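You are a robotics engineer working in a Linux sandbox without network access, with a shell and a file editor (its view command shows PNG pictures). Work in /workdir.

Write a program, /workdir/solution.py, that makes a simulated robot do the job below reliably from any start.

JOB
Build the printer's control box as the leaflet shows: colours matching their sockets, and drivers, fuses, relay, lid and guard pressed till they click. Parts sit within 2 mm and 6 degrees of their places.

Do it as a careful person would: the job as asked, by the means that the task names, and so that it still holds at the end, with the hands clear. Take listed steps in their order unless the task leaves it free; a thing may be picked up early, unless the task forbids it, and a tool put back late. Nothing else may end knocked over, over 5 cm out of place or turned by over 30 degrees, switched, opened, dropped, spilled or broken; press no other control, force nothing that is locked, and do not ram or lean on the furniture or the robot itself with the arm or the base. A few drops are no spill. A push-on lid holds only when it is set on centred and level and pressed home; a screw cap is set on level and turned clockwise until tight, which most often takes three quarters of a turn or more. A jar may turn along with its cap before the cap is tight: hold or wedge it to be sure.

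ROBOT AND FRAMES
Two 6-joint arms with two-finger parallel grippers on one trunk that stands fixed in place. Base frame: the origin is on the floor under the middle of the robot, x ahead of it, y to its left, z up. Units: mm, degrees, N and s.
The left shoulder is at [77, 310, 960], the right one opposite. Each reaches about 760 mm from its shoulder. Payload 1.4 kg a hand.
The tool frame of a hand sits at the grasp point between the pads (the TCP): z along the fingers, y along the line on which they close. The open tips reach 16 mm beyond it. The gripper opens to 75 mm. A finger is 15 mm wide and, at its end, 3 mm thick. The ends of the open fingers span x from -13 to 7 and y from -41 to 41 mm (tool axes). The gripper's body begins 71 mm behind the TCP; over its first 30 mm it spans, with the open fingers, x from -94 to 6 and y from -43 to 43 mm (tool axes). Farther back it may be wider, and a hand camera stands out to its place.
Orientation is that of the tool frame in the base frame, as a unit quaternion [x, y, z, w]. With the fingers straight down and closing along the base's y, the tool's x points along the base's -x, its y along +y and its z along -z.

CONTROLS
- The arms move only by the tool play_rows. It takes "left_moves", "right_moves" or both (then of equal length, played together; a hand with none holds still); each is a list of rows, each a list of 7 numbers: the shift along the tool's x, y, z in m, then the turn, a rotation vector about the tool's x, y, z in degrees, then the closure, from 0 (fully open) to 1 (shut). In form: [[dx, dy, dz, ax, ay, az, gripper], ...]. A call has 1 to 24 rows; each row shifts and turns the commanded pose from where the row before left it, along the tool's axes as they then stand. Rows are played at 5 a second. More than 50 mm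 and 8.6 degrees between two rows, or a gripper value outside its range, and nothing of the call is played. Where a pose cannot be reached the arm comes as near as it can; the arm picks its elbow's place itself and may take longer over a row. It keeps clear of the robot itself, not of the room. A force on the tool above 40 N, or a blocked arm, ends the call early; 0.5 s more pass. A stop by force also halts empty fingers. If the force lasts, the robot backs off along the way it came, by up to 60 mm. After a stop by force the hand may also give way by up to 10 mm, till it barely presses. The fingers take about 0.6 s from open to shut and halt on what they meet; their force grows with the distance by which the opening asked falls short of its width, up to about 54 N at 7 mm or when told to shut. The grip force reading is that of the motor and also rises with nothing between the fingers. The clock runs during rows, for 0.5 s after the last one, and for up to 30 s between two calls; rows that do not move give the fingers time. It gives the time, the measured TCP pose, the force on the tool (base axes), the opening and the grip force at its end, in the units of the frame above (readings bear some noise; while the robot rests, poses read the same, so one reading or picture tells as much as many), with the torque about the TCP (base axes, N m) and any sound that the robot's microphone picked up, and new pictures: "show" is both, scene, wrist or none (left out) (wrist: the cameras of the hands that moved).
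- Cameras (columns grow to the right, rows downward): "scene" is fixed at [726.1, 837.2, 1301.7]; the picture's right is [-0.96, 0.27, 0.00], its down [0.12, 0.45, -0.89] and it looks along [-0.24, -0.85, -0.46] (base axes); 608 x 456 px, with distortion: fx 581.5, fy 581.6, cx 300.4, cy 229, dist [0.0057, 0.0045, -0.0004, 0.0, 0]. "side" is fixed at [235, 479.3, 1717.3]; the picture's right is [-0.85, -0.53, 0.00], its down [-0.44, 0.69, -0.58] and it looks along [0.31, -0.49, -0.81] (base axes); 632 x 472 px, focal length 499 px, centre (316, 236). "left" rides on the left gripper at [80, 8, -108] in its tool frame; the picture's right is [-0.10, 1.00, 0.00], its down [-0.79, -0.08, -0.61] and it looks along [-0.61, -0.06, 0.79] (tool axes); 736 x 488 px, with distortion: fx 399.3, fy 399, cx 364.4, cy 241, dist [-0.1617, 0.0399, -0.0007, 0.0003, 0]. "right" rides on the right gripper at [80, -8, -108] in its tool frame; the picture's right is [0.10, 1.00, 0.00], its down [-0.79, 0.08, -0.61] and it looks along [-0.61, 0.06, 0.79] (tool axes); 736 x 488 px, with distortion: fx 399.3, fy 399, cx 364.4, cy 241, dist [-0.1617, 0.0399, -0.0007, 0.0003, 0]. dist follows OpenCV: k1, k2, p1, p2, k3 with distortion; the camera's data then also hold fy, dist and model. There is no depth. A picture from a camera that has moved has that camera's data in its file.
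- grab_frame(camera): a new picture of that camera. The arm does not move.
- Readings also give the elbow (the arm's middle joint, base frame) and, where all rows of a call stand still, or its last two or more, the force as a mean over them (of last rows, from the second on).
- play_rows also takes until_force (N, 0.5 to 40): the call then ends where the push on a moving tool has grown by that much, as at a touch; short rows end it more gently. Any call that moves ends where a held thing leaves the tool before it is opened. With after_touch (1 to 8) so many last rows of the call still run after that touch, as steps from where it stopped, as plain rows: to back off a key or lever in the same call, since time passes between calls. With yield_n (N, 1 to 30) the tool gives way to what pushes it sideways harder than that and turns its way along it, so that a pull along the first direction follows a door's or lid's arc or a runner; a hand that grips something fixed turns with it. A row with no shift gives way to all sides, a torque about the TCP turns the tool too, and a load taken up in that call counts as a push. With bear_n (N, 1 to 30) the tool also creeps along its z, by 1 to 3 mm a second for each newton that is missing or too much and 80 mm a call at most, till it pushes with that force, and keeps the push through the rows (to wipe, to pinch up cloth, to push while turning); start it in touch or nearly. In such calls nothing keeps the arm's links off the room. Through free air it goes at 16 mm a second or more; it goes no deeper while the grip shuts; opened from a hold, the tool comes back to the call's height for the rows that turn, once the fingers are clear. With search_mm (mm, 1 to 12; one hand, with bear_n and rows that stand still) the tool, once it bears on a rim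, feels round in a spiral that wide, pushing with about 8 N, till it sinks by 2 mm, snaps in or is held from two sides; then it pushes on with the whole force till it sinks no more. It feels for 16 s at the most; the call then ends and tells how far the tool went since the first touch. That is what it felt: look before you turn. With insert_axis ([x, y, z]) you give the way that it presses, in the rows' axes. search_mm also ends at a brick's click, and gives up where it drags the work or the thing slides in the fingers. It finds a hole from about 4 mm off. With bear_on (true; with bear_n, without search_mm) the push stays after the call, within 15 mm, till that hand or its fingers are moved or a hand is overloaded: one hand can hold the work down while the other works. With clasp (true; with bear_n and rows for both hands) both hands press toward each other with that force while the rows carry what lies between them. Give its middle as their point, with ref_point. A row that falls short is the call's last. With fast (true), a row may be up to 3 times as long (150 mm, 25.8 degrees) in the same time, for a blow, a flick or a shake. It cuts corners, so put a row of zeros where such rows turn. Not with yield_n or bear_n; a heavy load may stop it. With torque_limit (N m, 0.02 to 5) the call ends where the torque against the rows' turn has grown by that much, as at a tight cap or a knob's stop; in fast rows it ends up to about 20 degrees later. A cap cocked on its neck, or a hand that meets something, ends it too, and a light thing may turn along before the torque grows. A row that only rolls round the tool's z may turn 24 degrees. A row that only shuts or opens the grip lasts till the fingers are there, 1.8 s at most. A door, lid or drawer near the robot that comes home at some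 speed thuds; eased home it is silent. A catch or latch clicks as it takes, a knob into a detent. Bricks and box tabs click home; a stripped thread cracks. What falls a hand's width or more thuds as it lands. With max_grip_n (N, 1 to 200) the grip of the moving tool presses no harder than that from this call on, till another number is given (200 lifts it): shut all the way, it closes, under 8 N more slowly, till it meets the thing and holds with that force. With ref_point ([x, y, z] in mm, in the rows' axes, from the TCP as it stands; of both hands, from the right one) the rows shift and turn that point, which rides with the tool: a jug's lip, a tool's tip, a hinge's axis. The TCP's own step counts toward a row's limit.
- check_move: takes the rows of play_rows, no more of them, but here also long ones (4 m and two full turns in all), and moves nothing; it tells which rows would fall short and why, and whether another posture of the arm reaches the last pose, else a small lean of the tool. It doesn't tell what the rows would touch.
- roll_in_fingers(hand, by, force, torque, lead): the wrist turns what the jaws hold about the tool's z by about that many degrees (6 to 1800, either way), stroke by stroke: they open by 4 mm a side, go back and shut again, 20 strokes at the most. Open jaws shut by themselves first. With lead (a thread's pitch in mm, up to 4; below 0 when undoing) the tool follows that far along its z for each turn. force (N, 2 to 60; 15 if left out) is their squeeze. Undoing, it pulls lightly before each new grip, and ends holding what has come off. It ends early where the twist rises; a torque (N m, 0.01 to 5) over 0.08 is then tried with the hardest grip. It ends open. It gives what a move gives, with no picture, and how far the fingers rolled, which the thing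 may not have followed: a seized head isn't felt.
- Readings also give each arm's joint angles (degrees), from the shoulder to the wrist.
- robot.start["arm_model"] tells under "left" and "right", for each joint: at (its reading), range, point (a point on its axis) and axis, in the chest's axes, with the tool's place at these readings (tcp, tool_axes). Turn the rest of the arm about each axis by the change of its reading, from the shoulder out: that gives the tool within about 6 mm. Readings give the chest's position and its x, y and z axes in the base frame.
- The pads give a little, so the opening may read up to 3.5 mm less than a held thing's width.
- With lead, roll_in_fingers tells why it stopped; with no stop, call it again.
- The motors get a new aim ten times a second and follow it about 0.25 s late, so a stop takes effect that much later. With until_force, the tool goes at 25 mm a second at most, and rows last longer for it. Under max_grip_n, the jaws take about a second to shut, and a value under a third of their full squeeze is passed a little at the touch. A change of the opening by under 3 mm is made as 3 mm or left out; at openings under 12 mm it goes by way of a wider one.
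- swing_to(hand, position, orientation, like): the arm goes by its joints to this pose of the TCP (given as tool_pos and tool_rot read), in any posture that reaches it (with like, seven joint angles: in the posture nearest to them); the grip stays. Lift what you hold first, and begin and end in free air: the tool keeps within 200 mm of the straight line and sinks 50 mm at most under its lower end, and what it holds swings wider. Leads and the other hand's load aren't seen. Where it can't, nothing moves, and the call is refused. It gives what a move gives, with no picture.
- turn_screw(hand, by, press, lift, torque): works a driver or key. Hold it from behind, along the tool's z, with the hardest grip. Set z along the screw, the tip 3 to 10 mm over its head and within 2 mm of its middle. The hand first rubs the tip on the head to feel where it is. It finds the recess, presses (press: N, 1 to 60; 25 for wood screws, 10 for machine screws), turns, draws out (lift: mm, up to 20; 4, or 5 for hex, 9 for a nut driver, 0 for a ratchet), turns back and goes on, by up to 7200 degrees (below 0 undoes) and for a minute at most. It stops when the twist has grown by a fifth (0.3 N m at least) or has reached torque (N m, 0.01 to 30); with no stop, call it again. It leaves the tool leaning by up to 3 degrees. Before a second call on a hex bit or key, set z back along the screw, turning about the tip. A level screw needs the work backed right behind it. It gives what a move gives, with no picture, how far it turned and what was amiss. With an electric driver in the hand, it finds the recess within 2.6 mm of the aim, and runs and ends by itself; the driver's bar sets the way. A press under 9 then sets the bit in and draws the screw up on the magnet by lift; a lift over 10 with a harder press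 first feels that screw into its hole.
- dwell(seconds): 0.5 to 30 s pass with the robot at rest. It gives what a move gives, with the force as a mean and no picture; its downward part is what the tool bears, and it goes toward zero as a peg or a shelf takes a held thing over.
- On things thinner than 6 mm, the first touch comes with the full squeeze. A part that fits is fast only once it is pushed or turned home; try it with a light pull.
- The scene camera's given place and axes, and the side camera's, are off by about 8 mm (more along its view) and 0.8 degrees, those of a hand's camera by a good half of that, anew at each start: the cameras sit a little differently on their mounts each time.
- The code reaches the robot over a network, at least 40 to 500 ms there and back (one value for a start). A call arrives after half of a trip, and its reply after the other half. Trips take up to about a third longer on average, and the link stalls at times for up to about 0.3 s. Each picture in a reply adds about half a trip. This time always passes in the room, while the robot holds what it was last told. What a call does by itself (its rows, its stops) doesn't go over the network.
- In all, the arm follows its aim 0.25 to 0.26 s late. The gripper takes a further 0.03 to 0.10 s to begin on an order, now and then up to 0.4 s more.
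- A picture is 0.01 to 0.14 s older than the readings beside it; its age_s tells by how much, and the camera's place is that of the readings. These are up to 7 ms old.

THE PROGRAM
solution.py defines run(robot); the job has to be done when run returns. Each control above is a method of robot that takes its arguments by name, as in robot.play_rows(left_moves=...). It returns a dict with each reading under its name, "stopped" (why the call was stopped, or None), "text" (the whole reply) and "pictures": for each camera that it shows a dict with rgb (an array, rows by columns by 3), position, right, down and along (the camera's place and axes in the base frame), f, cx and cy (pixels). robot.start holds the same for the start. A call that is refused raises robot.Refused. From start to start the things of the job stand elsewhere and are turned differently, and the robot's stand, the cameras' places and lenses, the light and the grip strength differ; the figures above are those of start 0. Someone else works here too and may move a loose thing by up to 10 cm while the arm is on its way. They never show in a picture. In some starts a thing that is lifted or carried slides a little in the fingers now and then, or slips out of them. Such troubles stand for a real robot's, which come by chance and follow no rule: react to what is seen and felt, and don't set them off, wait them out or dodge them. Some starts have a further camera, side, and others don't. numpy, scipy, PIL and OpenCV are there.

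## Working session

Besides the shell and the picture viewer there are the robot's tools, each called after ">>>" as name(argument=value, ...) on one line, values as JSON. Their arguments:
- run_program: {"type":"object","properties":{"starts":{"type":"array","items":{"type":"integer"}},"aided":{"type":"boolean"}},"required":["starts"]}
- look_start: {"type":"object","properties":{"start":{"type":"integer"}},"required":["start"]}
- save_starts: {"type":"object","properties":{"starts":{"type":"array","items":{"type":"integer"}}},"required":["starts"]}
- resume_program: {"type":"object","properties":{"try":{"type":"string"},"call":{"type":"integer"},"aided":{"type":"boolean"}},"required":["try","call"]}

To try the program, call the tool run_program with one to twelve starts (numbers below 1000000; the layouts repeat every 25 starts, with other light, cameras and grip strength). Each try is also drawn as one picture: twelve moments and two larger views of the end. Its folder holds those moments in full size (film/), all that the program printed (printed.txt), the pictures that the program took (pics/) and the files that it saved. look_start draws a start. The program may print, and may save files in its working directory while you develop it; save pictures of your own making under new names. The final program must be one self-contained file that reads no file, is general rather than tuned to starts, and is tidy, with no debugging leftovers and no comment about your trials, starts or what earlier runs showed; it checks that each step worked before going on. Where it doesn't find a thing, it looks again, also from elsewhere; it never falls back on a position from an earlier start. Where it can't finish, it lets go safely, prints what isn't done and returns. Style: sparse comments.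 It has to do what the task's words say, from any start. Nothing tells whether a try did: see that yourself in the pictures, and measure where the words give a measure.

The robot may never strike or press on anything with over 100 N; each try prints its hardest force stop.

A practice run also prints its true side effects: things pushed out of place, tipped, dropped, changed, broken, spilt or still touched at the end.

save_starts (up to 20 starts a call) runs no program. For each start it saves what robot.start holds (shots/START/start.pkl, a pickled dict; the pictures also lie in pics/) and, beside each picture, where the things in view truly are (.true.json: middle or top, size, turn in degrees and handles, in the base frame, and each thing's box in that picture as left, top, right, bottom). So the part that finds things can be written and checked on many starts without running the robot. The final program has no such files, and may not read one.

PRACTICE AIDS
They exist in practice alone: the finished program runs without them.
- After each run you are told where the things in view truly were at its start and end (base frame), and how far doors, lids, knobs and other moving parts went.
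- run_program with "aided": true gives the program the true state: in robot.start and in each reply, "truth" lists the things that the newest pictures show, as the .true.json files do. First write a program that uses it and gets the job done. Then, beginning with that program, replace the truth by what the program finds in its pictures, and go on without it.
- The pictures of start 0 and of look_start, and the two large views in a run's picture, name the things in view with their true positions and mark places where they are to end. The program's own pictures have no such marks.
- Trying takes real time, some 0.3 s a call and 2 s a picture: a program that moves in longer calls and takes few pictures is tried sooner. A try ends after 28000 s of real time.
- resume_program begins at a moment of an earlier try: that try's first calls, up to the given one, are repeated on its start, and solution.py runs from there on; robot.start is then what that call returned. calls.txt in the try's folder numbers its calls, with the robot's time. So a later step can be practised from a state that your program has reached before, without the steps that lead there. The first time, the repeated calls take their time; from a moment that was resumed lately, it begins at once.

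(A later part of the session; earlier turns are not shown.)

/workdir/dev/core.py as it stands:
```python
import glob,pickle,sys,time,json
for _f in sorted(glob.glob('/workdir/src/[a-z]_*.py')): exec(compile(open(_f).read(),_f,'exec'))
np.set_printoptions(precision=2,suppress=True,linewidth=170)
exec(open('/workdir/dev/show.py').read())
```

View /workdir/v/a.png

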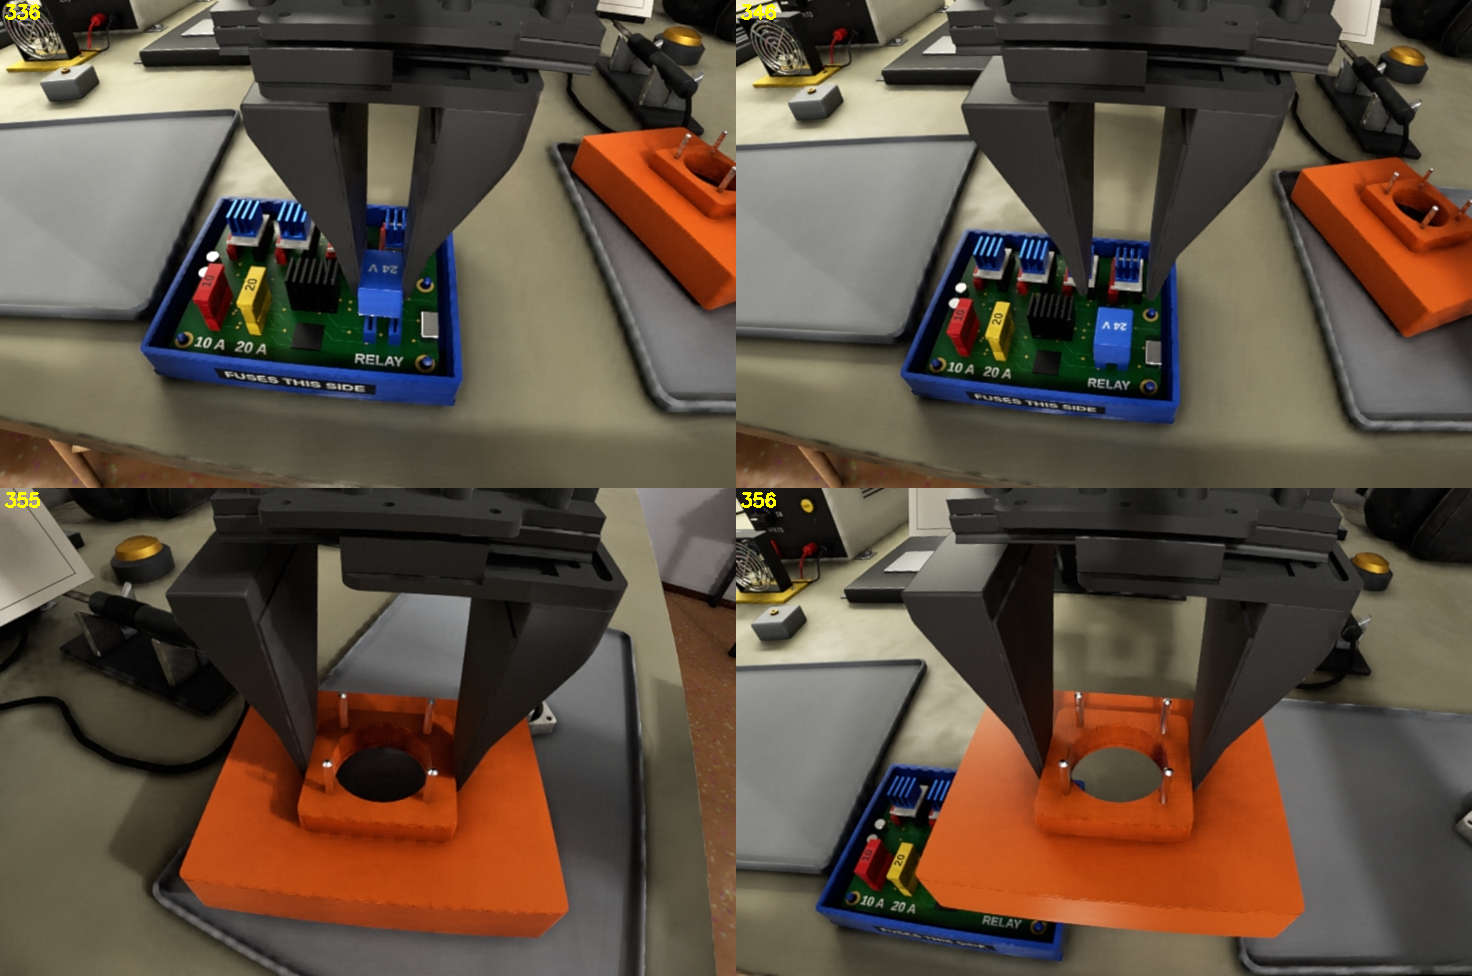

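```bash
cd /workdir && cat src/e_arm.py && grep -l "force" runs/0[45]*/log.txt runs/06*/log.txt 2>/dev/null | head -50
```

```text
# ---------------------------------------------------------------- moving a soft arm

class Trouble(Exception):
    pass


class Arm:
    """q holds the joint angles as read and cmd as commanded; goals are true poses of the tool."""
    STIFFNESS = np.radians([80, 80, 80, 14, 10, 10])

    def __init__(self, robot, name):
        self.robot, self.name, self.kin = robot, name, Kinematics(robot.start, name)
        self.world = self.slot = self.seen_at = self.last = None
        self.lash, self.closure, self.q, self.clicked = 0., 0., self.kin.q0, False
        self.drag = np.zeros((2, 6))
        self.shapes = {}
        self.read(robot.start, False)
        self.view = View(robot.start['pictures'][name])
        self.mount = inv(self.kin.tool(self.q)) @ self.view.given
        self.cmd = self.q

    def shape(self):
        opening = round(self.width * 2) / 2
        if opening not in self.shapes:
            self.shapes[opening] = hand_model(opening)
        return self.shapes[opening]

    def read(self, reply, pictures=True):
        picture = reply.get('pictures', {}).get(self.name) if pictures else None
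        self.view = View(picture) if picture else None
        key = self.name + '_'
        q = self.kin.joints(pose(reply[key + 'tool_pos'], Rotation.from_quat(reply[key + 'tool_rot']).as_matrix()))
        self.lash, self.q = np.clip(self.lash + (q[0] - self.q[0]) / .2, -1, 1), q
        self.width = reply[key + 'grip_width']
        self.clicked |= any(line.startswith('heard') and ('snap' in line or 'click' in line)
                            for line in reply['text'].split('\n'))

    def sync(self, q=None):
        """Make the commanded pose known again by giving it outright."""
        self.cmd = q = self.q if q is None else q
        T = self.kin.tool(q)
        with contextlib.suppress(self.robot.Refused):
            self.read(self.robot.swing_to(hand=self.name, position=T[:3, 3].tolist(), like=np.insert(q, 2, 0).tolist(),
                                          orientation=Rotation.from_matrix(T[:3, :3]).as_quat().tolist()))

    def play(self, commands, still=0, show=False, closure=None, **options):
        """Command these joint angles, one set a row."""
        self.closure = self.closure if closure is None else closure
        path = [self.cmd]
        for q in commands:
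            step = inv(self.kin.tool(path[-1])) @ self.kin.tool(q)
            count = int(max(np.linalg.norm(step[:3, 3]) / 45, angle(step) / 7.8)) + 1
            path += list(np.linspace(path[-1], q, count + 1)[1:])
        path = np.array(path + [path[-1]] * still)
        T = self.kin.tool(path)
        steps = untwist(inv(T[:-1]) @ T[1:]) * np.repeat([.001, 180 / np.pi], 3)
        rows = np.c_[np.where(np.abs(steps) < 1e-9, 0, steps), np.full(len(steps), self.closure)].tolist()
        for i in range(0, len(rows), 24):
            last = dict(show='wrist') if show and i + 24 >= len(rows) else {}
            reply = self.robot.play_rows(**{self.name + '_moves': rows[i:i + 24]}, **options, **last)
            self.read(reply)
            if reply['stopped'] or 'out of reach' in reply['text']:
                self.sync()
                raise Trouble('the %s arm was stopped: %s' % (self.name, reply['stopped'] or 'out of reach'))
        self.cmd = path[-1]

    def look(self, *things, also=()):
        """Track these things in a fresh picture; those in also only serve as landmarks."""
        if self.view is None:
            self.play([], 1, show=True)
        self.last, self.view = self.view, None
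        self.world.age(self)
        seen = [self.world.track(self, self.last, thing, False) for thing in also]
        if seen.count(False) > 1 and not any(seen):
            self.world.strain(self, 40)
            seen = [self.world.track(self, self.last, thing, False) for thing in also]
        for thing, there in zip(also, seen):
            if there is False:
                self.world.unsettle(thing, .7)
        return [self.world.track(self, self.last, thing) for thing in things]

    def tool(self):
        return self.world.where(self)

    def solve(self, T, straightest=1):
        """The joint readings at which the tool is truly at T."""
        true = q = self.kin.joints(T, straightest)
        for _ in range(2):
            q = true - self.world.error(self, q)
        return q

    def friction(self, q, way):
        """How far the command has to lead each joint to keep it moving that way."""
        w = xf(self.kin.tool(q), self.kin.wrist) - self.kin.base
        band = np.array([.4, .55 - .2 * way[1] + .0026 * np.hypot(w[0], w[1]), .95, .9, .9, .9])
        return way * (band + np.where(way > 0, *self.drag))

    def follow(self, qs, show=False, closure=None):
        """Lead the joints along these readings against their friction, then let them rest."""
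        qs = np.array([self.q, *qs])
        commands = []
        for i in range(len(qs) - 1):
            rest = qs[min(i + 5, len(qs) - 1)] - qs[max(min(i, len(qs) - 6), 0)]
            commands.append(qs[i + 1] + self.friction(qs[i + 1], np.sign(rest) * (np.abs(rest) > .12)))
        self.play(commands + [commands[-1]] * 3 + [qs[-1]], 1, show, closure)

    def line(self, A, B):
        """Readings along a straight line, as far as the arm reaches."""
        return self.solve(between(A, B, np.linspace(0, 1, 16)), 12)

    def glide(self, qs, speed=28, **options):
        """Pass through these readings at about speed mm a row, easing in and out."""
        qs = np.vstack([self.q, np.clip(qs, *self.kin.limits.T + [[3], [-3]])])
        T = self.kin.tool(qs)
        steps = untwist(inv(T[:-1]) @ T[1:]).reshape(-1, 2, 3)
        ends = np.cumsum([0, *(np.linalg.norm(steps, axis=2) * [1, 260]).max(1) + 1e-6])
        left, marks = 0., []
        while left < ends[-1] - .2 or not marks:
            marks.insert(0, ends[-1] - left)
            left += min(speed, 1 + .9 * left, 6 + .5 * (ends[-1] - left))
        self.follow(np.array([np.interp(marks, ends, q) for q in qs.T]).T, **options)

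    def move(self, goal, **options):
        self.glide(self.line(self.tool(), goal), **options)

    def rise(self, height, **options):
        self.move(raised(self.tool(), height), speed=8, **options)

    def nudge(self, dq):
        """Pulse the joints on by dq and learn their friction from how far they got."""
        q, way = self.q, np.sign(dq)
        rows = 2 if np.abs(dq).max() < .6 else 4
        self.play([q + dq + self.friction(q, way)] * rows + [q + dq], 1)
        short = np.clip((dq - (self.q - q)) * way, -.4, .4)
        stuck = np.abs(self.q - q) < .03
        for side, moved in enumerate((way > 0, way < 0)):
            self.drag[side] += moved * np.where(stuck, np.maximum(.6 * short, .1), .5 * short)
        self.drag = np.clip(self.drag, -.6, .8)

    def creep(self, goal, point, mm, degrees, rise=0., tries=14):
        """Bring a point of the tool within mm (x, y, height) of its place at goal, or rise mm above it.

        With a rise, it aims so that lowering the shoulder alone sets the point on its place, and it ends
        if the point gets there by itself. x and y are along and across the fingers' plane.
        """
        self.drag *= .6
        if self.kin.slack(self.solve(goal)) < -4:
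            raise Trouble('a pose is out of reach')
        self.sync(self.cmd)
        for attempt in range(tries + 1):
            T = self.tool()
            level = np.c_[np.cross(goal[:3, 1], UP), goal[:3, 1], UP].T
            A = np.kron(np.eye(2), level @ T[:3, :3]) @ adjoint(pose(-point))
            J = A @ self.kin.jacobian(self.q + self.world.error(self, self.q))
            miss = np.r_[level @ (xf(goal, point) - xf(T, point)), level @ rotvec(goal[:3, :3] @ T[:3, :3].T)]
            W = np.eye(6)
            if rise:
                if miss[2] > -.3 * rise:
                    return False
                W[:2, 2] = -J[:2, 1] / J[2, 1]
            miss = W @ miss + rise * np.eye(6)[2]
            scale = 1 / np.r_[mm, np.radians(degrees)] / (1 + max(0, attempt - 6) * .12)
            J, miss = scale[:, None] * (W @ J), scale * miss
            if np.abs(miss).max() < 1 or attempt == tries:
                return np.abs(miss).max() < 1
            best, caution = (np.inf, None), .004 if attempt < 6 else .02
            for chosen in itertools.product((0, 1), repeat=6):
                K = J * chosen
                noise = (K * K).sum(0)
                dq = np.linalg.solve(K.T @ K + np.diag(caution * noise + .01), K.T @ miss)
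                cost = ((miss - K @ dq) ** 2).sum() + noise @ (.06 ** 2 + caution * dq ** 2)
                if any(chosen) and cost < best[0]:
                    best = cost, dq
            self.nudge(best[1] * min(1, 2.5 / np.abs(best[1]).max()))

    def open_to(self, opening, show=False):
        self.play([], 3, show, max(0, 1 - opening / 75))

    def shut(self, force):
        """Returns the width that is held; it is infinite if the fingers catch on something."""
        try:
            self.play([], 5, closure=1, max_grip_n=force)
        except Trouble:
            return np.inf
        return self.width

    def sink(self, mm):
        """Lower the hand by the shoulder alone."""
        dq = np.eye(6)[1] * mm / -(self.tool()[2, :3] @ self.kin.jacobian(self.q)[:3, 1])
        self.play([self.q + self.friction(self.q, np.sign(dq)) + dq * share for share in (.3, .6, 1, 1)], 2)

    def touch_down(self):
        """Lower the hand till it, or what it holds, meets something."""
        down = np.r_[-.004 * self.kin.tool(self.cmd)[2, :3], 0, 0, 0, self.closure].tolist()
        for _ in range(5):
            reply = self.robot.play_rows(**{self.name + '_moves': [down] * 15}, until_force=5)
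            self.read(reply)
            if reply['stopped'] or 'touch' in reply['text']:
                break
        self.sync()

    def press(self, force, point, way):
        """Lead the joints so that a point of the tool pushes that way with this force. False if the arm balks."""
        J, way = self.kin.jacobian(self.q), way @ self.tool()[:3, :3]
        turns = np.sign(np.linalg.lstsq(J, np.r_[way, 0, 0, 0], rcond=None)[0]) * [0, 1, 1, 1, 0, 0]
        lead = way @ (adjoint(pose(-point)) @ J)[:3] * force * (180 / np.pi / 1000) / self.STIFFNESS
        goal = self.q + lead + .7 * self.friction(self.q, turns)
        try:
            self.play([(self.cmd + goal) / 2, goal], 3)
        except Trouble:
            return False
        return True

    def relax(self):
        self.play([(self.cmd + self.q) / 2, self.q], 2)
runs/044_start43/log.txt
runs/044_start44/log.txt
runs/046_start50/log.txt
runs/051_start116/log.txt
runs/058_start64/log.txt
runs/063_start98/log.txt
```

```bash
cd /workdir && sed -n 268,392p src/g_job.py; cat dev/hooks.py
```

```text
        return np.where((arm.kin.slack(q) > 10) & (q[..., 2] > 50), tilts, 60).min((1, 2))

    def awkwardness(self, places):
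        """How badly the arms have to stretch or twist to fill the case at these places."""
        turn = np.abs(wrap(np.degrees(np.arctan2(places[:, 1, 0], places[:, 0, 0])) + 100))
        needs = [self.least_tilt(self.left, places, (x, 21, 32), [90]) for x in (-36, 36)]
        needs += [self.least_tilt(self.right, places, (*RELAY_SOCKET, 32), SQUARE) - 2,
                  self.least_tilt(self.right, places, (0, 0, 53), (0, 180))]
        return np.max(needs, 0) + .2 * np.sum(needs, 0) + turn / 10 + np.maximum(turn - 40, 0)

    def case_places(self):
        """Places for the case on the bare table between the trays, as near the front as it goes."""
        terrain = self.terrain([self.case])
        middles = np.array([self.world.where(tray)[:3, 3] for tray in self.trays])
        rim = outline(self.case.model) * [1.13, 1.16, 0]
        places = []
        for yaw in np.arange(0, 360, 7.5):
            depth = (np.abs(spin(2, yaw)[0, :2]) * self.case.model.half[:2]).sum()
            x, y = np.meshgrid(middles[:, 0].mean() - 105 + depth + np.arange(0, 130, 10),
                               np.arange(*np.sort(middles[:, 1]) + [200, -200], 6))
            T = pose(np.stack([x, y, 0 * x + TABLE], -1), spin(2, yaw))
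            free = terrain.under(xf(T, rim)).max(-1) < TABLE + 1
            places += [row[ok][0] for row, ok in zip(T, free) if ok.any()]
        return np.reshape(places, (-1, 4, 4))

    def rests(self, part, leans=()):
        """Places to set a part down and their costs: at these leans, or on its feet, or ready to be stood up."""
        terrain, small = self.terrain([part]), part.model.half.max() < 15
        grid = np.mgrid[-130:131:20, -65:66:13, 4:5].reshape(3, -1).T
        spots = np.vstack([xf(self.world.where(tray), grid) for tray in self.trays])
        radius = 29 if small else np.linalg.norm(part.model.half[:2]) + 4
        around = np.c_[np.vstack([disc(0, 0, r, 24) for r in np.linspace(0, radius, 6)]), np.zeros(144)]
        spots = spots[terrain.under(spots[:, None] + around).max(1) < TRAY + 1.5]
        for holder in self.holders:
            spots = spots[np.linalg.norm(spots - holder, axis=1) > radius + 16]
        feet = part.model.feet.max(0)
        steady = .65 * np.degrees(np.arctan2(feet[[1, 0]], part.model.centre[2])) * small
        stands = feet[:2].min() > 1
        turns = [(spin(axis, lean), abs(lean) * 2.5 + 500 * (not stands))
                 for axis in (0, 1) for lean in range(-24, 25, 3) if abs(lean) <= steady[axis]]
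        turns += [(spin(axis, side + lean), 200 + abs(lean))
                  for axis in (0, 1) for side in (90, -90) for lean in range(-30, 31, 10) if small]
        if leans:
            turns = [(spin(0, lean) @ spin(2, yaw), 2 * abs(lean - leans[0])) for lean in leans for yaw in SQUARE]
        R = (spin(2, np.arange(0, 360, 15))[:, None] @ [R for R, _ in turns]).reshape(-1, 3, 3)
        cost = np.tile([cost for _, cost in turns], 24)
        origins = -R @ part.model.centre - np.outer(((part.model.corners - part.model.centre) @ R[:, 2].T).min(0), UP)
        places, costs = [np.empty((0, 4, 4))], [[]]
        for arm, reach in itertools.product(self.arms, (320, 420)):
            out, chosen = (spots - arm.kin.base)[:, :2], []
            far = np.linalg.norm(out, axis=1)
            for k in np.argsort(np.abs(far - reach) + np.abs(out[:, 1]) / 5):
                if len(chosen) < 4 and all(np.linalg.norm(spots[k] - spots[j]) > 40 for j in chosen):
                    chosen.append(k)
                    askew = np.abs(R[:, :2, 2] @ unit(out[k]) + (1 if stands else -.35))
                    places.append(pose(spots[k] + origins, R))
                    costs.append(cost + np.where(cost < 200, 0, 100 * askew + abs(far[k] - 420) / 4))
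        places, costs = np.concatenate(places), np.concatenate(costs)
        if not stands and self.world.known(part.base):
            T, parent, part.parent = part.T, part.parent, None
            for k in np.argsort(costs)[:200]:
                part.T = self.finder.tipped(part.model, places[k], TRAY)
                costs[k] -= 150 * bool(self.seating(part))
            part.T, part.parent = T, parent
        return places, costs

    # -- handling

    def take(self, part, plan):
        arm, world, part.plan = plan.arm, self.world, plan
        if part.parent is arm:
            return
        planned = world.where(part)
        self.attempt = planned @ plan.grasp
        for height in (65, 24, 3):
            goal = raised(world.where(part) @ plan.grasp, height) @ pose((0, 0, -.4 * height * (height > 3)))
            if height == 65:
                self.travel(arm, goal, show=True, closure=0)
            else:
                arm.move(goal, speed=8 if height == 3 else 20, show=True, closure=1 - plan.opening / 75)
            seen = arm.look(part, also=self.landmarks(arm, [part, *self.trays]))[0]
            if not (seen or seen is None and height < 65):
                raise Missing(part)
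            moved = inv(planned) @ world.where(part)
            if height == 65 and (angle(moved) > 12 or np.linalg.norm(moved[:3, 3]) > 25):
                raise Trouble('the %s lies elsewhere' % part.name)
        widest = part.spare + (np.ptp(part.model.corners @ plan.grasp[:3, 1]) if part.clicks else plan.width)
        # Too wide a grip has caught a holder or a rim as well: the part is nearer to the camera than it seemed.
        for nearer in (0, 3, 6):
            sight = unit((world.locate(arm)[0] - world.where(part))[:3, 3])
            goal = pose(nearer * sight) @ world.where(part) @ plan.grasp
            arm.creep(goal, PINCH, (1, .7, .7), (1, 1.5, 1.5))
            if np.linalg.norm(xf(goal, PINCH) - xf(arm.tool(), PINCH)) > 3.5:
                raise Missing(part)
            width = arm.shut(60 if part.clicks else 40)
            if plan.width - 3.5 < width < widest:
                break
            arm.open_to(plan.opening)
            if width < widest or nearer == 6:
                raise Missing(part)
        plan.width = max(plan.width, arm.width)
        # The pads centre the part and set it square to themselves.
        off = untwist(pose(-PINCH) @ inv(arm.tool()) @ goal @ pose(PINCH)) * [1, 0, 1, 0, 1, 0]
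        held = arm.tool() @ pose(PINCH) @ twist(off) @ pose(-PINCH) @ inv(plan.grasp)
        world.put(part, inv(world.locate(arm)[0]) @ held, .35, .7, arm)
        world.unsettle(part, .3)
        if self.in_socket(part):
            return
        start = arm.tool()
        arm.rise(22, show=True)
        self.check_hold(part)
        if part in self.fuses and self.holder_follows(part, held):
            arm.move(start, speed=6)
            self.let_go(part, plan.opening)
            raise Missing(part, 'jams in its holder')

    def holder_follows(self, fuse, stood):
        """Whether the dark face of the holder shows under a lifted fuse rather than where it stood."""
        def light(T):
            T = inv(self.world.locate(fuse.parent)[0]) @ T
            eye = inv(T)[:2, 3]
            face = np.c_[eye / np.abs(eye / HOLDER).max() + disc(0, 0, 1.8), np.full(12, 3)]
            return np.median(fuse.parent.last.colours(fuse.parent.last.pixel(xf(T, face))).mean(1))

        upright = stood[2, 2] > .95 and stood[2, 3] < TRAY + 5
import pickle, time
np.set_printoptions(precision=2, suppress=True, linewidth=190)
LOOKS=[];VERB=[1];CUR={}
_match=match
def match(view,model,T,S,others):
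    f=_match(view,model,T,S,others);CUR.setdefault('fits',[]).append(f);return f
_track=World.track
def track(self,arm,view,thing,widen=True):
    CUR['fits']=[];r=_track(self,arm,view,thing,widen)
    if widen or r is False and thing.colour!=SLATE: (CUR['log'].append if CUR.get('inlook') else lambda t:LOG('      +',t))('%s %s'%(thing.name,'-' if r is None else ('' if r else 'NO ')+'/'.join('%.2f,s%.0f'%(f.score,f.surprise) for f in CUR['fits'] if f is not None and f.seen)+' n%d'%CUR['fits'][0].seen))
    return r
World.track=track
_look=Arm.look
def look(self,*things,also=()):
    CUR['log']=[];CUR['inlook']=1;r=_look(self,*things,also=also);CUR['inlook']=0;w=self.world
    things=(*things,*[t.base for t in things if t.parent is self and t.base])
    items=[(t.model,w.relative(self,t)[0]) for t in (*things,*also) if w.known(t)]
    others=[s for s in w.screens(self) if not any(s[0] is m and np.allclose(s[1],T) for m,T in items)]
    n=len(LOOKS);LOOKS.append(1)
    cv2.imwrite('look%03d.jpg'%n,draw(self.last,items,1.5,[40,20,824,532],others=others),[1,88])
    with open('looks.pkl','ab') as fh: pickle.dump(dict(n=n,hand=self.name,q=self.q,width=self.width,pic=CUR.get('pic'+self.name),x=w.x.copy(),P=w.P.astype('f4'),call=self.robot.__dict__.get('n',0),cam=w.locate(self)[0],tool=self.tool(),things={t.name:(w.where(t),getattr(t.parent,'name',None)) for t in w.things if w.known(t)}),fh)
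    if VERB[0]: LOG('  look%03d'%n,self.name[0],'; '.join(CUR['log']))
    return r
Arm.look=look
_read=Arm.read
def read(self,reply,pictures=True):
    _read(self,reply,pictures);self.force=np.array(reply.get(self.name+'_mean force',reply[self.name+'_ft_force']),float);CUR['t']=reply['time'];CUR['reply']=reply
    if 'truth' in reply: CUR['truth']=reply['truth']
    if self.view is not None: CUR['pic'+self.name]=reply['pictures'][self.name]
    extra=[l for l in reply['text'].split('\n') if not l.startswith(('left_','right_','chest','time','left joints','right joints','truth','stops so far'))]
    if extra and pictures: LOG('   >>',extra)
Arm.read=read
_f=[]
def LOG(*a):
    with open('log.txt','a') as fh: print('%6.1f'%CUR.get('t',0),*a,file=fh)

def err(A,B): return untwist(inv(A)@B)*[1,1,1,57.3,57.3,57.3]
def wrapm(cls,name,fn):
    old=getattr(cls,name)
    def new(self,*a,**k):
        t=CUR.get('t',0);c=time.process_time();r=old(self,*a,**k);CUR['dt']=CUR.get('t',0)-t;CUR['cpu']=time.process_time()-c;fn(self,r,*a,**k);return r
    setattr(cls,name,new)
_nudge=Arm.nudge
def nudge(self,dq):
    q=self.q;d=self.drag.copy();_nudge(self,dq);CUR['nn']=CUR.get('nn',0)+1
    with open('nudges.pkl','ab') as fh: pickle.dump((self.name,q,dq,self.q-q,d,self.force,CUR['nn']),fh)
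Arm.nudge=nudge
def _cr(s,r,*a,**k): LOG('  creep',r,CUR.get('nn',0));CUR['nn']=0
wrapm(Arm,'creep',_cr)
def _pl(s,r,part,places,*a,**k):
    if sys._getframe(3).f_code.co_name=='rests': return
    if r is None: LOG('PLAN',part.name,None,len(places),'cpu %.1f'%CUR['cpu']);return
    A=s.world.where(part)@r.grasp;B=r.place@r.grasp;CUR['seat']=None
    LOG('PLAN',part.name,r.arm.name,'w',r.width,'tilt %.0f %.0f'%(tilt_of(A),tilt_of(B)),r.arm.solve(A).round(),r.arm.solve(B).round(),'to',r.place[:3,3].round(),'yaw %.0f up %.2f'%(heading(r.place),r.place[2,2]),'cpu %.1f'%CUR['cpu'])
wrapm(Job,'plan',_pl)
wrapm(Job,'take',lambda s,r,part,plan:LOG(' took',part.name,plan.arm.width,err(inv(plan.grasp),s.in_hand(part))))
wrapm(Job,'set_down',lambda s,r,part:LOG(' set',part.name,err(part.plan.place,s.world.where(part))))
_gap=Job.gap
def gap(s,part,seat): CUR['gap']=(s,part,seat);return _gap(s,part,seat)
Job.gap=gap
def G(): return err(np.eye(4),_gap(*CUR['gap']))
wrapm(Job,'line_up',lambda s,r,part,seat,off:LOG(' lined',part.name,np.round(off,1),G()))
wrapm(Arm,'sink',lambda s,r,mm:LOG('  sink',G()[:3] if 'gap' in CUR else '',s.force))
wrapm(Arm,'press',lambda s,r,f,p,w:LOG('  press',f,'%.2f'%(G()[2]+GIVE*f),G()[:2],s.force))

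import sys, types, io
class _Counter:
    def __init__(s,robot): s.r=robot;s.n=0;s.start=robot.start;s.Refused=robot.Refused
    def __getattr__(s,k):
        f=getattr(s.r,k)
        def g(**a): s.n+=1;return f(**a)
        return g
def save_state(job,tag):
    sys.modules[__name__]=types.SimpleNamespace(**globals())
    class P(pickle.Pickler):
        def persistent_id(s,o): return 'robot' if o is job.robot else 'view' if isinstance(o,View) else None
    with open('state_%03d_%s.pkl'%(job.robot.n,tag.replace(' ','')),'wb') as fh: P(fh).dump(job)
def load_state(fn,robot):
    class U(pickle.Unpickler):
        def persistent_load(s,p): return robot if p=='robot' else None
        def find_class(s,m,n): return globals()[n] if m.startswith('<') else super().find_class(m,n)
    return U(open(fn,'rb')).load()

def _id(s,r,arm,view,thing,point):
    b=None;LOG('  ident',thing.name,point.round(),None if r is None else 'lead %.0f'%r,'' if b is None else '%.2f c%.2f n%d s%.0f'%(b.score,b.colours,b.seen,b.surprise),'' if thing.T is None else 'yaw %.0f up %s'%(heading(thing.T),thing.T[2,:3].round(1)),'cpu %.1f'%CUR['cpu'])
wrapm(Finder,'identify',_id)
wrapm(Finder,'find_tray',lambda s,r,a,v,t:r and LOG('  tray',t.T[:3,3].round(),round(heading(t.T))))
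wrapm(Job,'is_home',lambda s,r,arm,part,seat:LOG('HOME' if r else 'NOT HOME',part.name,G()))
wrapm(Job,'search',lambda s,r,near:CUR['dt'] and LOG('SEARCHED %.0fs cpu %.0f'%(CUR['dt'],CUR['cpu'])))
_install=Job.install
def install(s,part): save_state(s,part.name);_install(s,part)
Job.install=install
_recover=Job.recover
def recover(s,t): LOG('TROUBLE',t);return _recover(s,t)
Job.recover=recover
_run=run
def run(robot):
    if not RESUME: _run(_Counter(robot));print('t',CUR['t']);return
    robot=_Counter(robot);robot.n=int(RESUME.split('state_')[1][:3]);job=refresh(load_state(RESUME,robot))
    def build(job):
        while job.todo: job.install(job.todo[0]);job.todo.pop(0)
    cls=Job;cls.build=build;cls.__init__=lambda *a:None;cls.__new__=lambda *a:job
    if 'before' in globals(): before(job)
    _run(robot);print('t',CUR['t'])
def refresh(job):
    r=types.SimpleNamespace(start=pickle.load(open('/workdir/shots/0/start.pkl','rb')));new=Job(r)
    for a,b in zip(job.world.things,new.world.things):
        for k,v in vars(b).items():
            if k not in('T','parent','slot','base','plan'): setattr(a,k,v)
    for k,v in vars(new).items():
        if k not in vars(job): setattr(job,k,v)
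    for a in job.arms:
        a.shapes={}
        for k,v in vars(new.left).items():
            if k not in vars(a): setattr(a,k,v)
    return job
RESUME=None
_sync0=Arm.sync
def _sync1(self,q=None):
    q0=self.q;t=CUR.get('t',0);_sync0(self,q)
    with open('syncs.pkl','ab') as fh: pickle.dump((self.name,q0,self.q-q0,q is None,CUR.get('t',0)-t),fh)
Arm.sync=_sync1
```

```bash
cd /workdir && for r in 044_start43 044_start44 046_start50 051_start116 058_start64 063_start98; do echo == $r; grep -n -B5 -A3 "force" runs/$r/log.txt | cut -c1-220 | head -30; done; for s in 241 245 246; do echo == $s; awk '{if ($4!="play_rows") print}' runs/064_start$s/calls.txt | head -3; done
```

```text
== 044_start43
185- 552.0   press 7 4.05 [-0.26 -0.39] [-2.44  2.25  8.4 ]
186- 553.8   press 11 3.81 [-0.01 -1.22] [ 1.68 -0.9  15.18]
187- 555.5   press 15 3.07 [-0.63 -2.56] [ 0.48  0.31 17.86]
188- 557.3   press 18 2.70 [-1.37 -3.55] [-1.4   2.09 21.27]
189- 559.0   press 21 0.92 [-2.85 -5.56] [ 1.05 -0.17 23.84]
190: 560.4    >> ['heard: snap', 'stopped in row 4 (left hand): the force on the tool passed its limit at 56 N (the readings are from after the stop); the commanded pose is now the measured one']
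191- 561.4   press 24 1.53 [ 0.47 -1.45] [ 1.4 -1.2  1.2]
192- 568.2   look070 l board 0.60,s0 n377; driver 4 0.63,s1 n141
193- 568.2 HOME driver 4 [ 0.08  0.03  0.04  0.04 -0.18  0.16]
--
298-1107.3   look138 l 
299-1116.6   look139 r 
300-1120.8   look140 r 
301-1125.1   look141 r 
302-1125.1 PLAN yellow fuse left w 6.3 tilt 0 12 [-26.   1. 108.  72.  89.  -6.] [  4.  43.  91.  46. 101.  79.] to [477. 259. 754.] yaw 165 up 1.00 cpu 0.0
303:1139.0    >> ["stopped in row 12 (left hand): the force on the tool changed by as much as was asked; the commanded pose now lies on the row's line, as far along as the tool got"]
== 044_start44
156- 534.0 PLAN driver 3 left w 12.0 tilt 18 14 [ 19.  27. 120.  17.  96.  18.] [ 50.  61.  53.  59. 103.  53.] to [391. -82. 764.] yaw -90 up 1.00 cpu 0.0
157- 539.4   look065 l driver 3 0.76,s0 n186
158- 542.9   look066 l driver 3 0.80,s0 n175
159- 546.3   look067 l driver 3 0.75,s1 n181
160- 557.1   creep True 6
161: 558.2    >> ['stopped in row 1 (left hand): the force on the tool passed its limit at 40 N (the readings are from after the stop); the commanded pose is now the measured one']
162: 559.1 TROUBLE the left arm was stopped: stopped in row 1 (left hand): the force on the tool passed its limit at 40 N (the readings are from after the stop); the commanded pose is now the measured one
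163- 562.7 PLAN driver 3 left w 12.0 tilt 18 14 [ 18.  27. 120.  17.  95.  18.] [ 50.  61.  53.  59. 103.  53.] to [391. -81. 764.] yaw -90 up 1.00 cpu 0.0
164- 565.7   look068 l driver 3 0.43,s10/0.79,s4 n185
165- 569.1   look069 l driver 3 0.80,s0 n175
== 046_start50
82- 312.0 PLAN driver 1 left w 12.0 tilt 16 15 [10. 40. 96. 23. 94.  7.] [ 37.  58.  59.  45. 100.  33.] to [482.   6. 763.] yaw -90 up 1.00 cpu 0.0
83- 317.4   look041 l driver 1 0.75,s0 n186
84- 320.6   look042 l driver 1 0.81,s1 n186
85- 323.9   look043 l driver 1 0.82,s0 n181
86- 331.1   creep True 4
87: 332.0    >> ['stopped in row 1 (left hand): the force on the tool passed its limit at 40 N (the readings are from after the stop); the commanded pose is now the measured one']
88: 332.8 TROUBLE the left arm was stopped: stopped in row 1 (left hand): the force on the tool passed its limit at 40 N (the readings are from after the stop); the commanded pose is now the measured one
89- 336.2 PLAN driver 1 left w 12.0 tilt 15 15 [10. 40. 95. 24. 94.  7.] [ 37.  58.  59.  45. 100.  33.] to [481.   7. 763.] yaw -90 up 1.00 cpu 0.0
90- 339.1   look044 l driver 1 NO 0.01,s0/0.01,s0/0.01,s0 n184
91- 339.1 TROUBLE the driver 1 is not where it was
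== 051_start116
4- 509.4 NOT HOME driver 3 [ 0.25 -0.55  0.3   3.87 -0.88 -0.03]
5- 533.0   creep True 13
6- 534.8   sink [ 0.25 -0.55  0.3 ] [-3.77  4.09  4.77]
7- 536.4   press 4 0.78 [ 0.25 -0.55] [ 0.6  -1.09  9.57]
8- 538.0   press 10 1.50 [ 0.25 -0.55] [ 0.68 -0.08 13.05]
9: 539.4    >> ['stopped in row 5 (left hand): the force on the tool passed its limit at 55 N (the readings are from after the stop); the commanded pose is now the measured one']
10- 540.3   press 16 2.22 [ 0.25 -0.55] [-0.9  0.5  3.6]
11- 546.1   look003 l board 0.68,s2 n277; driver 3 0.58,s3 n141
12- 546.1 NOT HOME driver 3 [ 0.21 -0.3   0.89  3.16  1.29  0.  ]
== 058_start64
232- 756.9   look090 r guard NO 0.21,s2/0.24,s5/0.25,s2 n293
233- 756.9 TROUBLE the guard is not where it was
234- 761.8   look091 r guard NO 0.20,s1/0.24,s15/0.24,s9 n294
235- 763.4   look092 r guard NO 0.23,s2/0.23,s2/0.23,s1 n283
236- 763.4 PLAN guard right w 40 tilt 54 -30 [ 38.  45.  88.   5.  48. -35.] [ 21.  41. 112.  37. 116. -66.] to [ 380. -303.  754.] yaw 0 up 1.00 cpu 0.0
237: 774.5    >> ["stopped in row 10 (right hand): the force on the tool changed by as much as was asked; the commanded pose now lies on the row's line, as far along as the tool got"]
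238- 786.8   look093 r 
239- 790.7   look094 r 
240- 790.7   ident guard [ 382. -301.  757.] lead 132  yaw 0 up [-0. -0.  1.] cpu 0.6
== 063_start98
306-1030.1   look130 r guard NO 0.31,s0/0.34,s7/0.31,s0 n294
307-1030.1 TROUBLE the guard is not where it was
308-1034.7   look131 r guard NO 0.42,s0/0.43,s0/0.43,s0 n294
309-1036.3   look132 r guard NO 0.43,s0/0.43,s0/0.43,s0 n295
310-1036.3 PLAN guard right w 40 tilt 54 -30 [ 21.  16. 135. -18. 130.  30.] [-18.  44. 105.  39.  65.  63.] to [ 400. -302.  754.] yaw 0 up 1.00 cpu 0.0
311:1047.1    >> ["stopped in row 11 (right hand): the force on the tool changed by as much as was asked; the commanded pose now lies on the row's line, as far along as the tool got"]
312-1058.8   look133 r 
313-1063.0   look134 r 
314-1063.0   ident guard [ 407. -300.  757.] lead 136  yaw 0 up [-0.  0.  1.] cpu 0.6
--
397-1267.3   look158 r guard NO 0.26,s0/0.26,s0/0.26,s0 n294
398-1267.3 TROUBLE the guard is not where it was
399-1272.2   look159 r guard NO 0.30,s0/0.30,s0/0.30,s0 n294
400-1273.7   look160 r guard NO 0.30,s0/0.30,s0/0.30,s0 n294
401-1273.7 PLAN guard right w 40 tilt 55 -30 [-29.  15. 132.  12.  40. -70.] [ 14.  62.  70.  70. 109. -33.] to [ 400. -301.  754.] yaw 45 up 1.00 cpu 0.0
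402:1284.2    >> ["stopped in row 12 (right hand): the force on the tool changed by as much as was asked; the commanded pose now lies on the row's line, as far along as the tool got"]
403-1294.1   look161 r 
404-1298.4   look162 r 
405-1298.4   ident guard [ 403. -300.  757.] lead 141  yaw 45 up [-0.  0.  1.] cpu 0.7
--
485-1498.2   look185 r guard NO 0.26,s0/0.26,s0/0.26,s0 n295
486-1498.2 TROUBLE the guard is not where it was
487-1502.9   look186 r guard NO 0.32,s0/0.32,s0/0.32,s0 n295
488-1504.4   look187 r guard NO 0.32,s0/0.31,s0/0.31,s0 n295
489-1504.4 PLAN guard right w 40 tilt 52 -33 [ 19.  39.  93.  48. 145.  89.] [ 28.  51.  94.  47. 122. -63.] to [ 415. -262.  754.] yaw 0 up 1.00 cpu 0.0
490:1516.9    >> ["stopped in row 11 (right hand): the force on the tool changed by as much as was asked; the commanded pose now lies on the row's line, as far along as the tool got"]
491-1522.2 GAVEUP guard
== 241
1 1.3 s swing_to
2 2.4 s swing_to
7 28.3 s swing_to
== 245
1 1.4 s swing_to
2 2.5 s swing_to
7 24.5 s swing_to
== 246
1 1.4 s swing_to
2 2.4 s swing_to
20 121.9 s swing_to
```

```bash
cd /workdir && sed -n 268,316p runs/063_start98/log.txt | cut -c1-200; cat dev/lk.py; cat dev/lib.py; cat dev/t66.py
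```

```text
 921.6   press 4 1.40 [-0.06  0.29] [-0.7  -0.71  4.72]
 923.2   press 10 2.12 [-0.06  0.29] [ 0.24  0.69 12.01]
 924.8   press 16 2.84 [-0.06  0.29] [-0.31  0.45 18.22]
 926.3   press 21 3.44 [-0.06  0.29] [-0.63  0.06 22.71]
 927.9   press 25 3.92 [-0.06  0.29] [-1.28  0.17 26.91]
 929.5   press 28 4.28 [-0.06  0.29] [ 0.31  1.15 29.45]
 935.4   look118 r lid 0.84,s1 n185; guard 0.90,s0 n322
 935.4 NOT HOME guard [ 0.02  0.26  0.77  0.07 -0.    0.15]
 940.6   creep True 1
 942.4   sink [0.02 0.26 0.77] [-0.26 -0.51  2.06]
 944.0   press 4 1.25 [0.02 0.26] [0.88 0.62 6.04]
 945.5   press 10 1.97 [0.02 0.26] [ 0.27  0.68 12.38]
 947.1   press 16 2.69 [0.02 0.26] [-0.79 -0.65 17.7 ]
 948.7   press 21 3.29 [0.02 0.26] [ 0.27  0.62 23.22]
 950.2   press 25 3.77 [0.02 0.26] [-0.73  0.29 27.04]
 951.8   press 28 4.13 [0.02 0.26] [-0.89  0.63 29.36]
 957.7   look119 r lid 0.84,s1 n187; guard 0.90,s0 n322
 957.7 NOT HOME guard [ 0.01  0.34  0.76  0.06 -0.07  0.06]
 957.7 TROUBLE the guard does not go home
 960.1 PLAN guard right w 40 tilt 3 3 [ 42.  39.  83.  52.  90. -54.] [-23.  33. 111.  33.  96.  91.] to [ 397. -422.  754.] yaw -30 up 1.00 cpu 0.2
 963.3   look120 r guard 0.88,s0 n327
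 966.5   look121 r guard 0.89,s0 n323
 969.6   look122 r guard 0.87,s1 n314
 978.2   creep True 5
 982.7   look123 r guard 0.77,s0 n290
 982.7  took guard 39.2 [-0.06  0.47  0.16  0.02  0.06  0.15]
 993.5   look124 r guard 0.73,s0 n290
 997.0   creep True 0
 998.8   sink [ -8.52 355.01 -61.79] [-1.61  0.59  1.93]
1004.7   look125 r guard 0.93,s2 n323
1004.7  set guard [-3.39  2.19 -0.13 -0.09  0.01  0.09]
1004.7 PLAN guard right w 40 tilt -30 55 [-37.  42. 110.  31.  63.  75.] [ 21.  29. 137. -33. 131.  30.] to [ 470. -266.  774.] yaw 60 up 0.09 cpu 0.1
1008.8   look126 r guard 0.89,s5 n328
1011.9   look127 r guard 0.92,s4 n327
1015.0   look128 r guard 0.89,s1 n327
1017.7   creep True 1
1022.2   look129 r guard 0.71,s1 n294
1022.2  took guard 39.4 [-0.06  0.13 -0.47  0.37  0.17  0.07]
1030.1   look130 r guard NO 0.31,s0/0.34,s7/0.31,s0 n294
1030.1 TROUBLE the guard is not where it was
1034.7   look131 r guard NO 0.42,s0/0.43,s0/0.43,s0 n294
1036.3   look132 r guard NO 0.43,s0/0.43,s0/0.43,s0 n295
1036.3 PLAN guard right w 40 tilt 54 -30 [ 21.  16. 135. -18. 130.  30.] [-18.  44. 105.  39.  65.  63.] to [ 400. -302.  754.] yaw 0 up 1.00 cpu 0.0
1047.1    >> ["stopped in row 11 (right hand): the force on the tool changed by as much as was asked; the commanded pose now lies on the row's line, as far along as the tool got"]
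1058.8   look133 r 
1063.0   look134 r 
1063.0   ident guard [ 407. -300.  757.] lead 136  yaw 0 up [-0.  0.  1.] cpu 0.6
1063.0 SEARCHED 11s cpu 2
1063.0 PLAN guard right w 40 tilt 6 6 [  3.  35. 108.  28.  93.  -4.] [ 41.  38.  86.  49.  87. -54.] to [388. -64. 816.] yaw 90 up 1.00 cpu 0.0
import sys,cv2,numpy as np,glob
exec(open('/workdir/dev/show.py').read())
d=glob.glob('/workdir/runs/%s*'%sys.argv[1])[0];ns=[int(a) for a in sys.argv[2].split(',')];mode=sys.argv[3] if len(sys.argv)>3 else 'f'
ims=[cv2.imread(f'{d}/look{n:03d}.jpg') for n in ns]
if mode=='c': sheet([i[250:700,340:840] for i in ims],3,'/workdir/v/a.png',label=ns)
else: sheet(ims,2 if len(ns)<5 else 3,'/workdir/v/a.png',.7 if len(ns)<5 else .5,label=ns)
exec(open('/workdir/dev/core.py').read())
def looks(run): return allp(sorted(glob.glob('/workdir/runs/%s*/looks.pkl'%run),key=len)[0])
def err(A,B): return untwist(inv(A)@B)*[1,1,1,57.3,57.3,57.3]
class Fake: pass
def allp(fn):
    out=[];fh=open(fn,'rb')
    while 1:
        try: out.append(pickle.load(fh))
        except EOFError: return out
def job_at(run,n,L=None):
    L=L or looks(run);s=int(run.split('start')[1])%25
    r=Fake();r.start=pickle.load(open(f'/workdir/shots/{s}/start.pkl','rb'));j=Job(r);w=j.world;l=L[n]
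    w.x=l['x'].copy();a=j.left if l['hand']=='left' else j.right;o=j.right if a is j.left else j.left
    o.q=o.solve(hold((270,np.sign(o.kin.base[1])*400,950),0,0));a.q=l['q'];a.width=l['width'];a.seen_at=a.q
    a.lash=min((-1,0,1),key=lambda k:(setattr(a,'lash',k),np.abs(w.where(a)-l['tool']).max())[1])
    a.mount=inv(l['tool'])@l['cam']@inv(twist(w.x[a.slot[25:]]))
    byname={t.name:t for t in w.things};byname.update(left=j.left,right=j.right)
    for nm,(T,p) in l['things'].items():
        t=byname[nm];t.parent=byname.get(p);t.T=T if p is None else inv(l['cam'] if p in('left','right') else l['things'][p][0])@T
    if 'P' in l: w.P=l['P'].astype(float)
    return j,a,View(l['pic'])
exec(open('/workdir/dev/lib.py').read())
ims=[]
for run,ns in (('062_start88',(80,81,84,99)),('058_start62',(59,60,61,66))):
    L=looks(run)
    for n in ns:
        j,a,v=job_at(run,n,L);w=j.world;f=j.fan;f.plan=1;f.T=None;j.finder.lenience=.04
        t0=time.time();sp=j.finder.spots(a,v,f);print(run,n,'lid',w.where(j.lid)[:3,3].round(),np.round(sp).tolist(),'%.1f'%(time.time()-t0))
        for p in sp:
            if np.linalg.norm((p-w.where(j.lid)[:3,3])[:2])>90: continue
            g=j.finder.ground(f,p);f.least=0;fs=j.finder.explain(a,v,f,p,g)
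            if fs:
                T=w.locate(a)[0]@fs[0].T;print('   ',np.round(g),'score %.2f n%d s%.0f'%(fs[0].score,fs[0].seen,fs[0].surprise),xf(T,f.model.centre).round(),T[2,:3])
                f.T=T;pl=j.seating(f);print('    plan',pl and (pl.arm.name,pl.opening,tilt_of(T@pl.grasp).round()));f.T=None
                uv=v.pixel(xf(fs[0].T,f.model.centre));ims.append(draw(v,[(f.model,fs[0].T)],2,np.r_[uv-90,uv+90].clip(0)))
sheet(ims,4,'/workdir/v/a.png')
```

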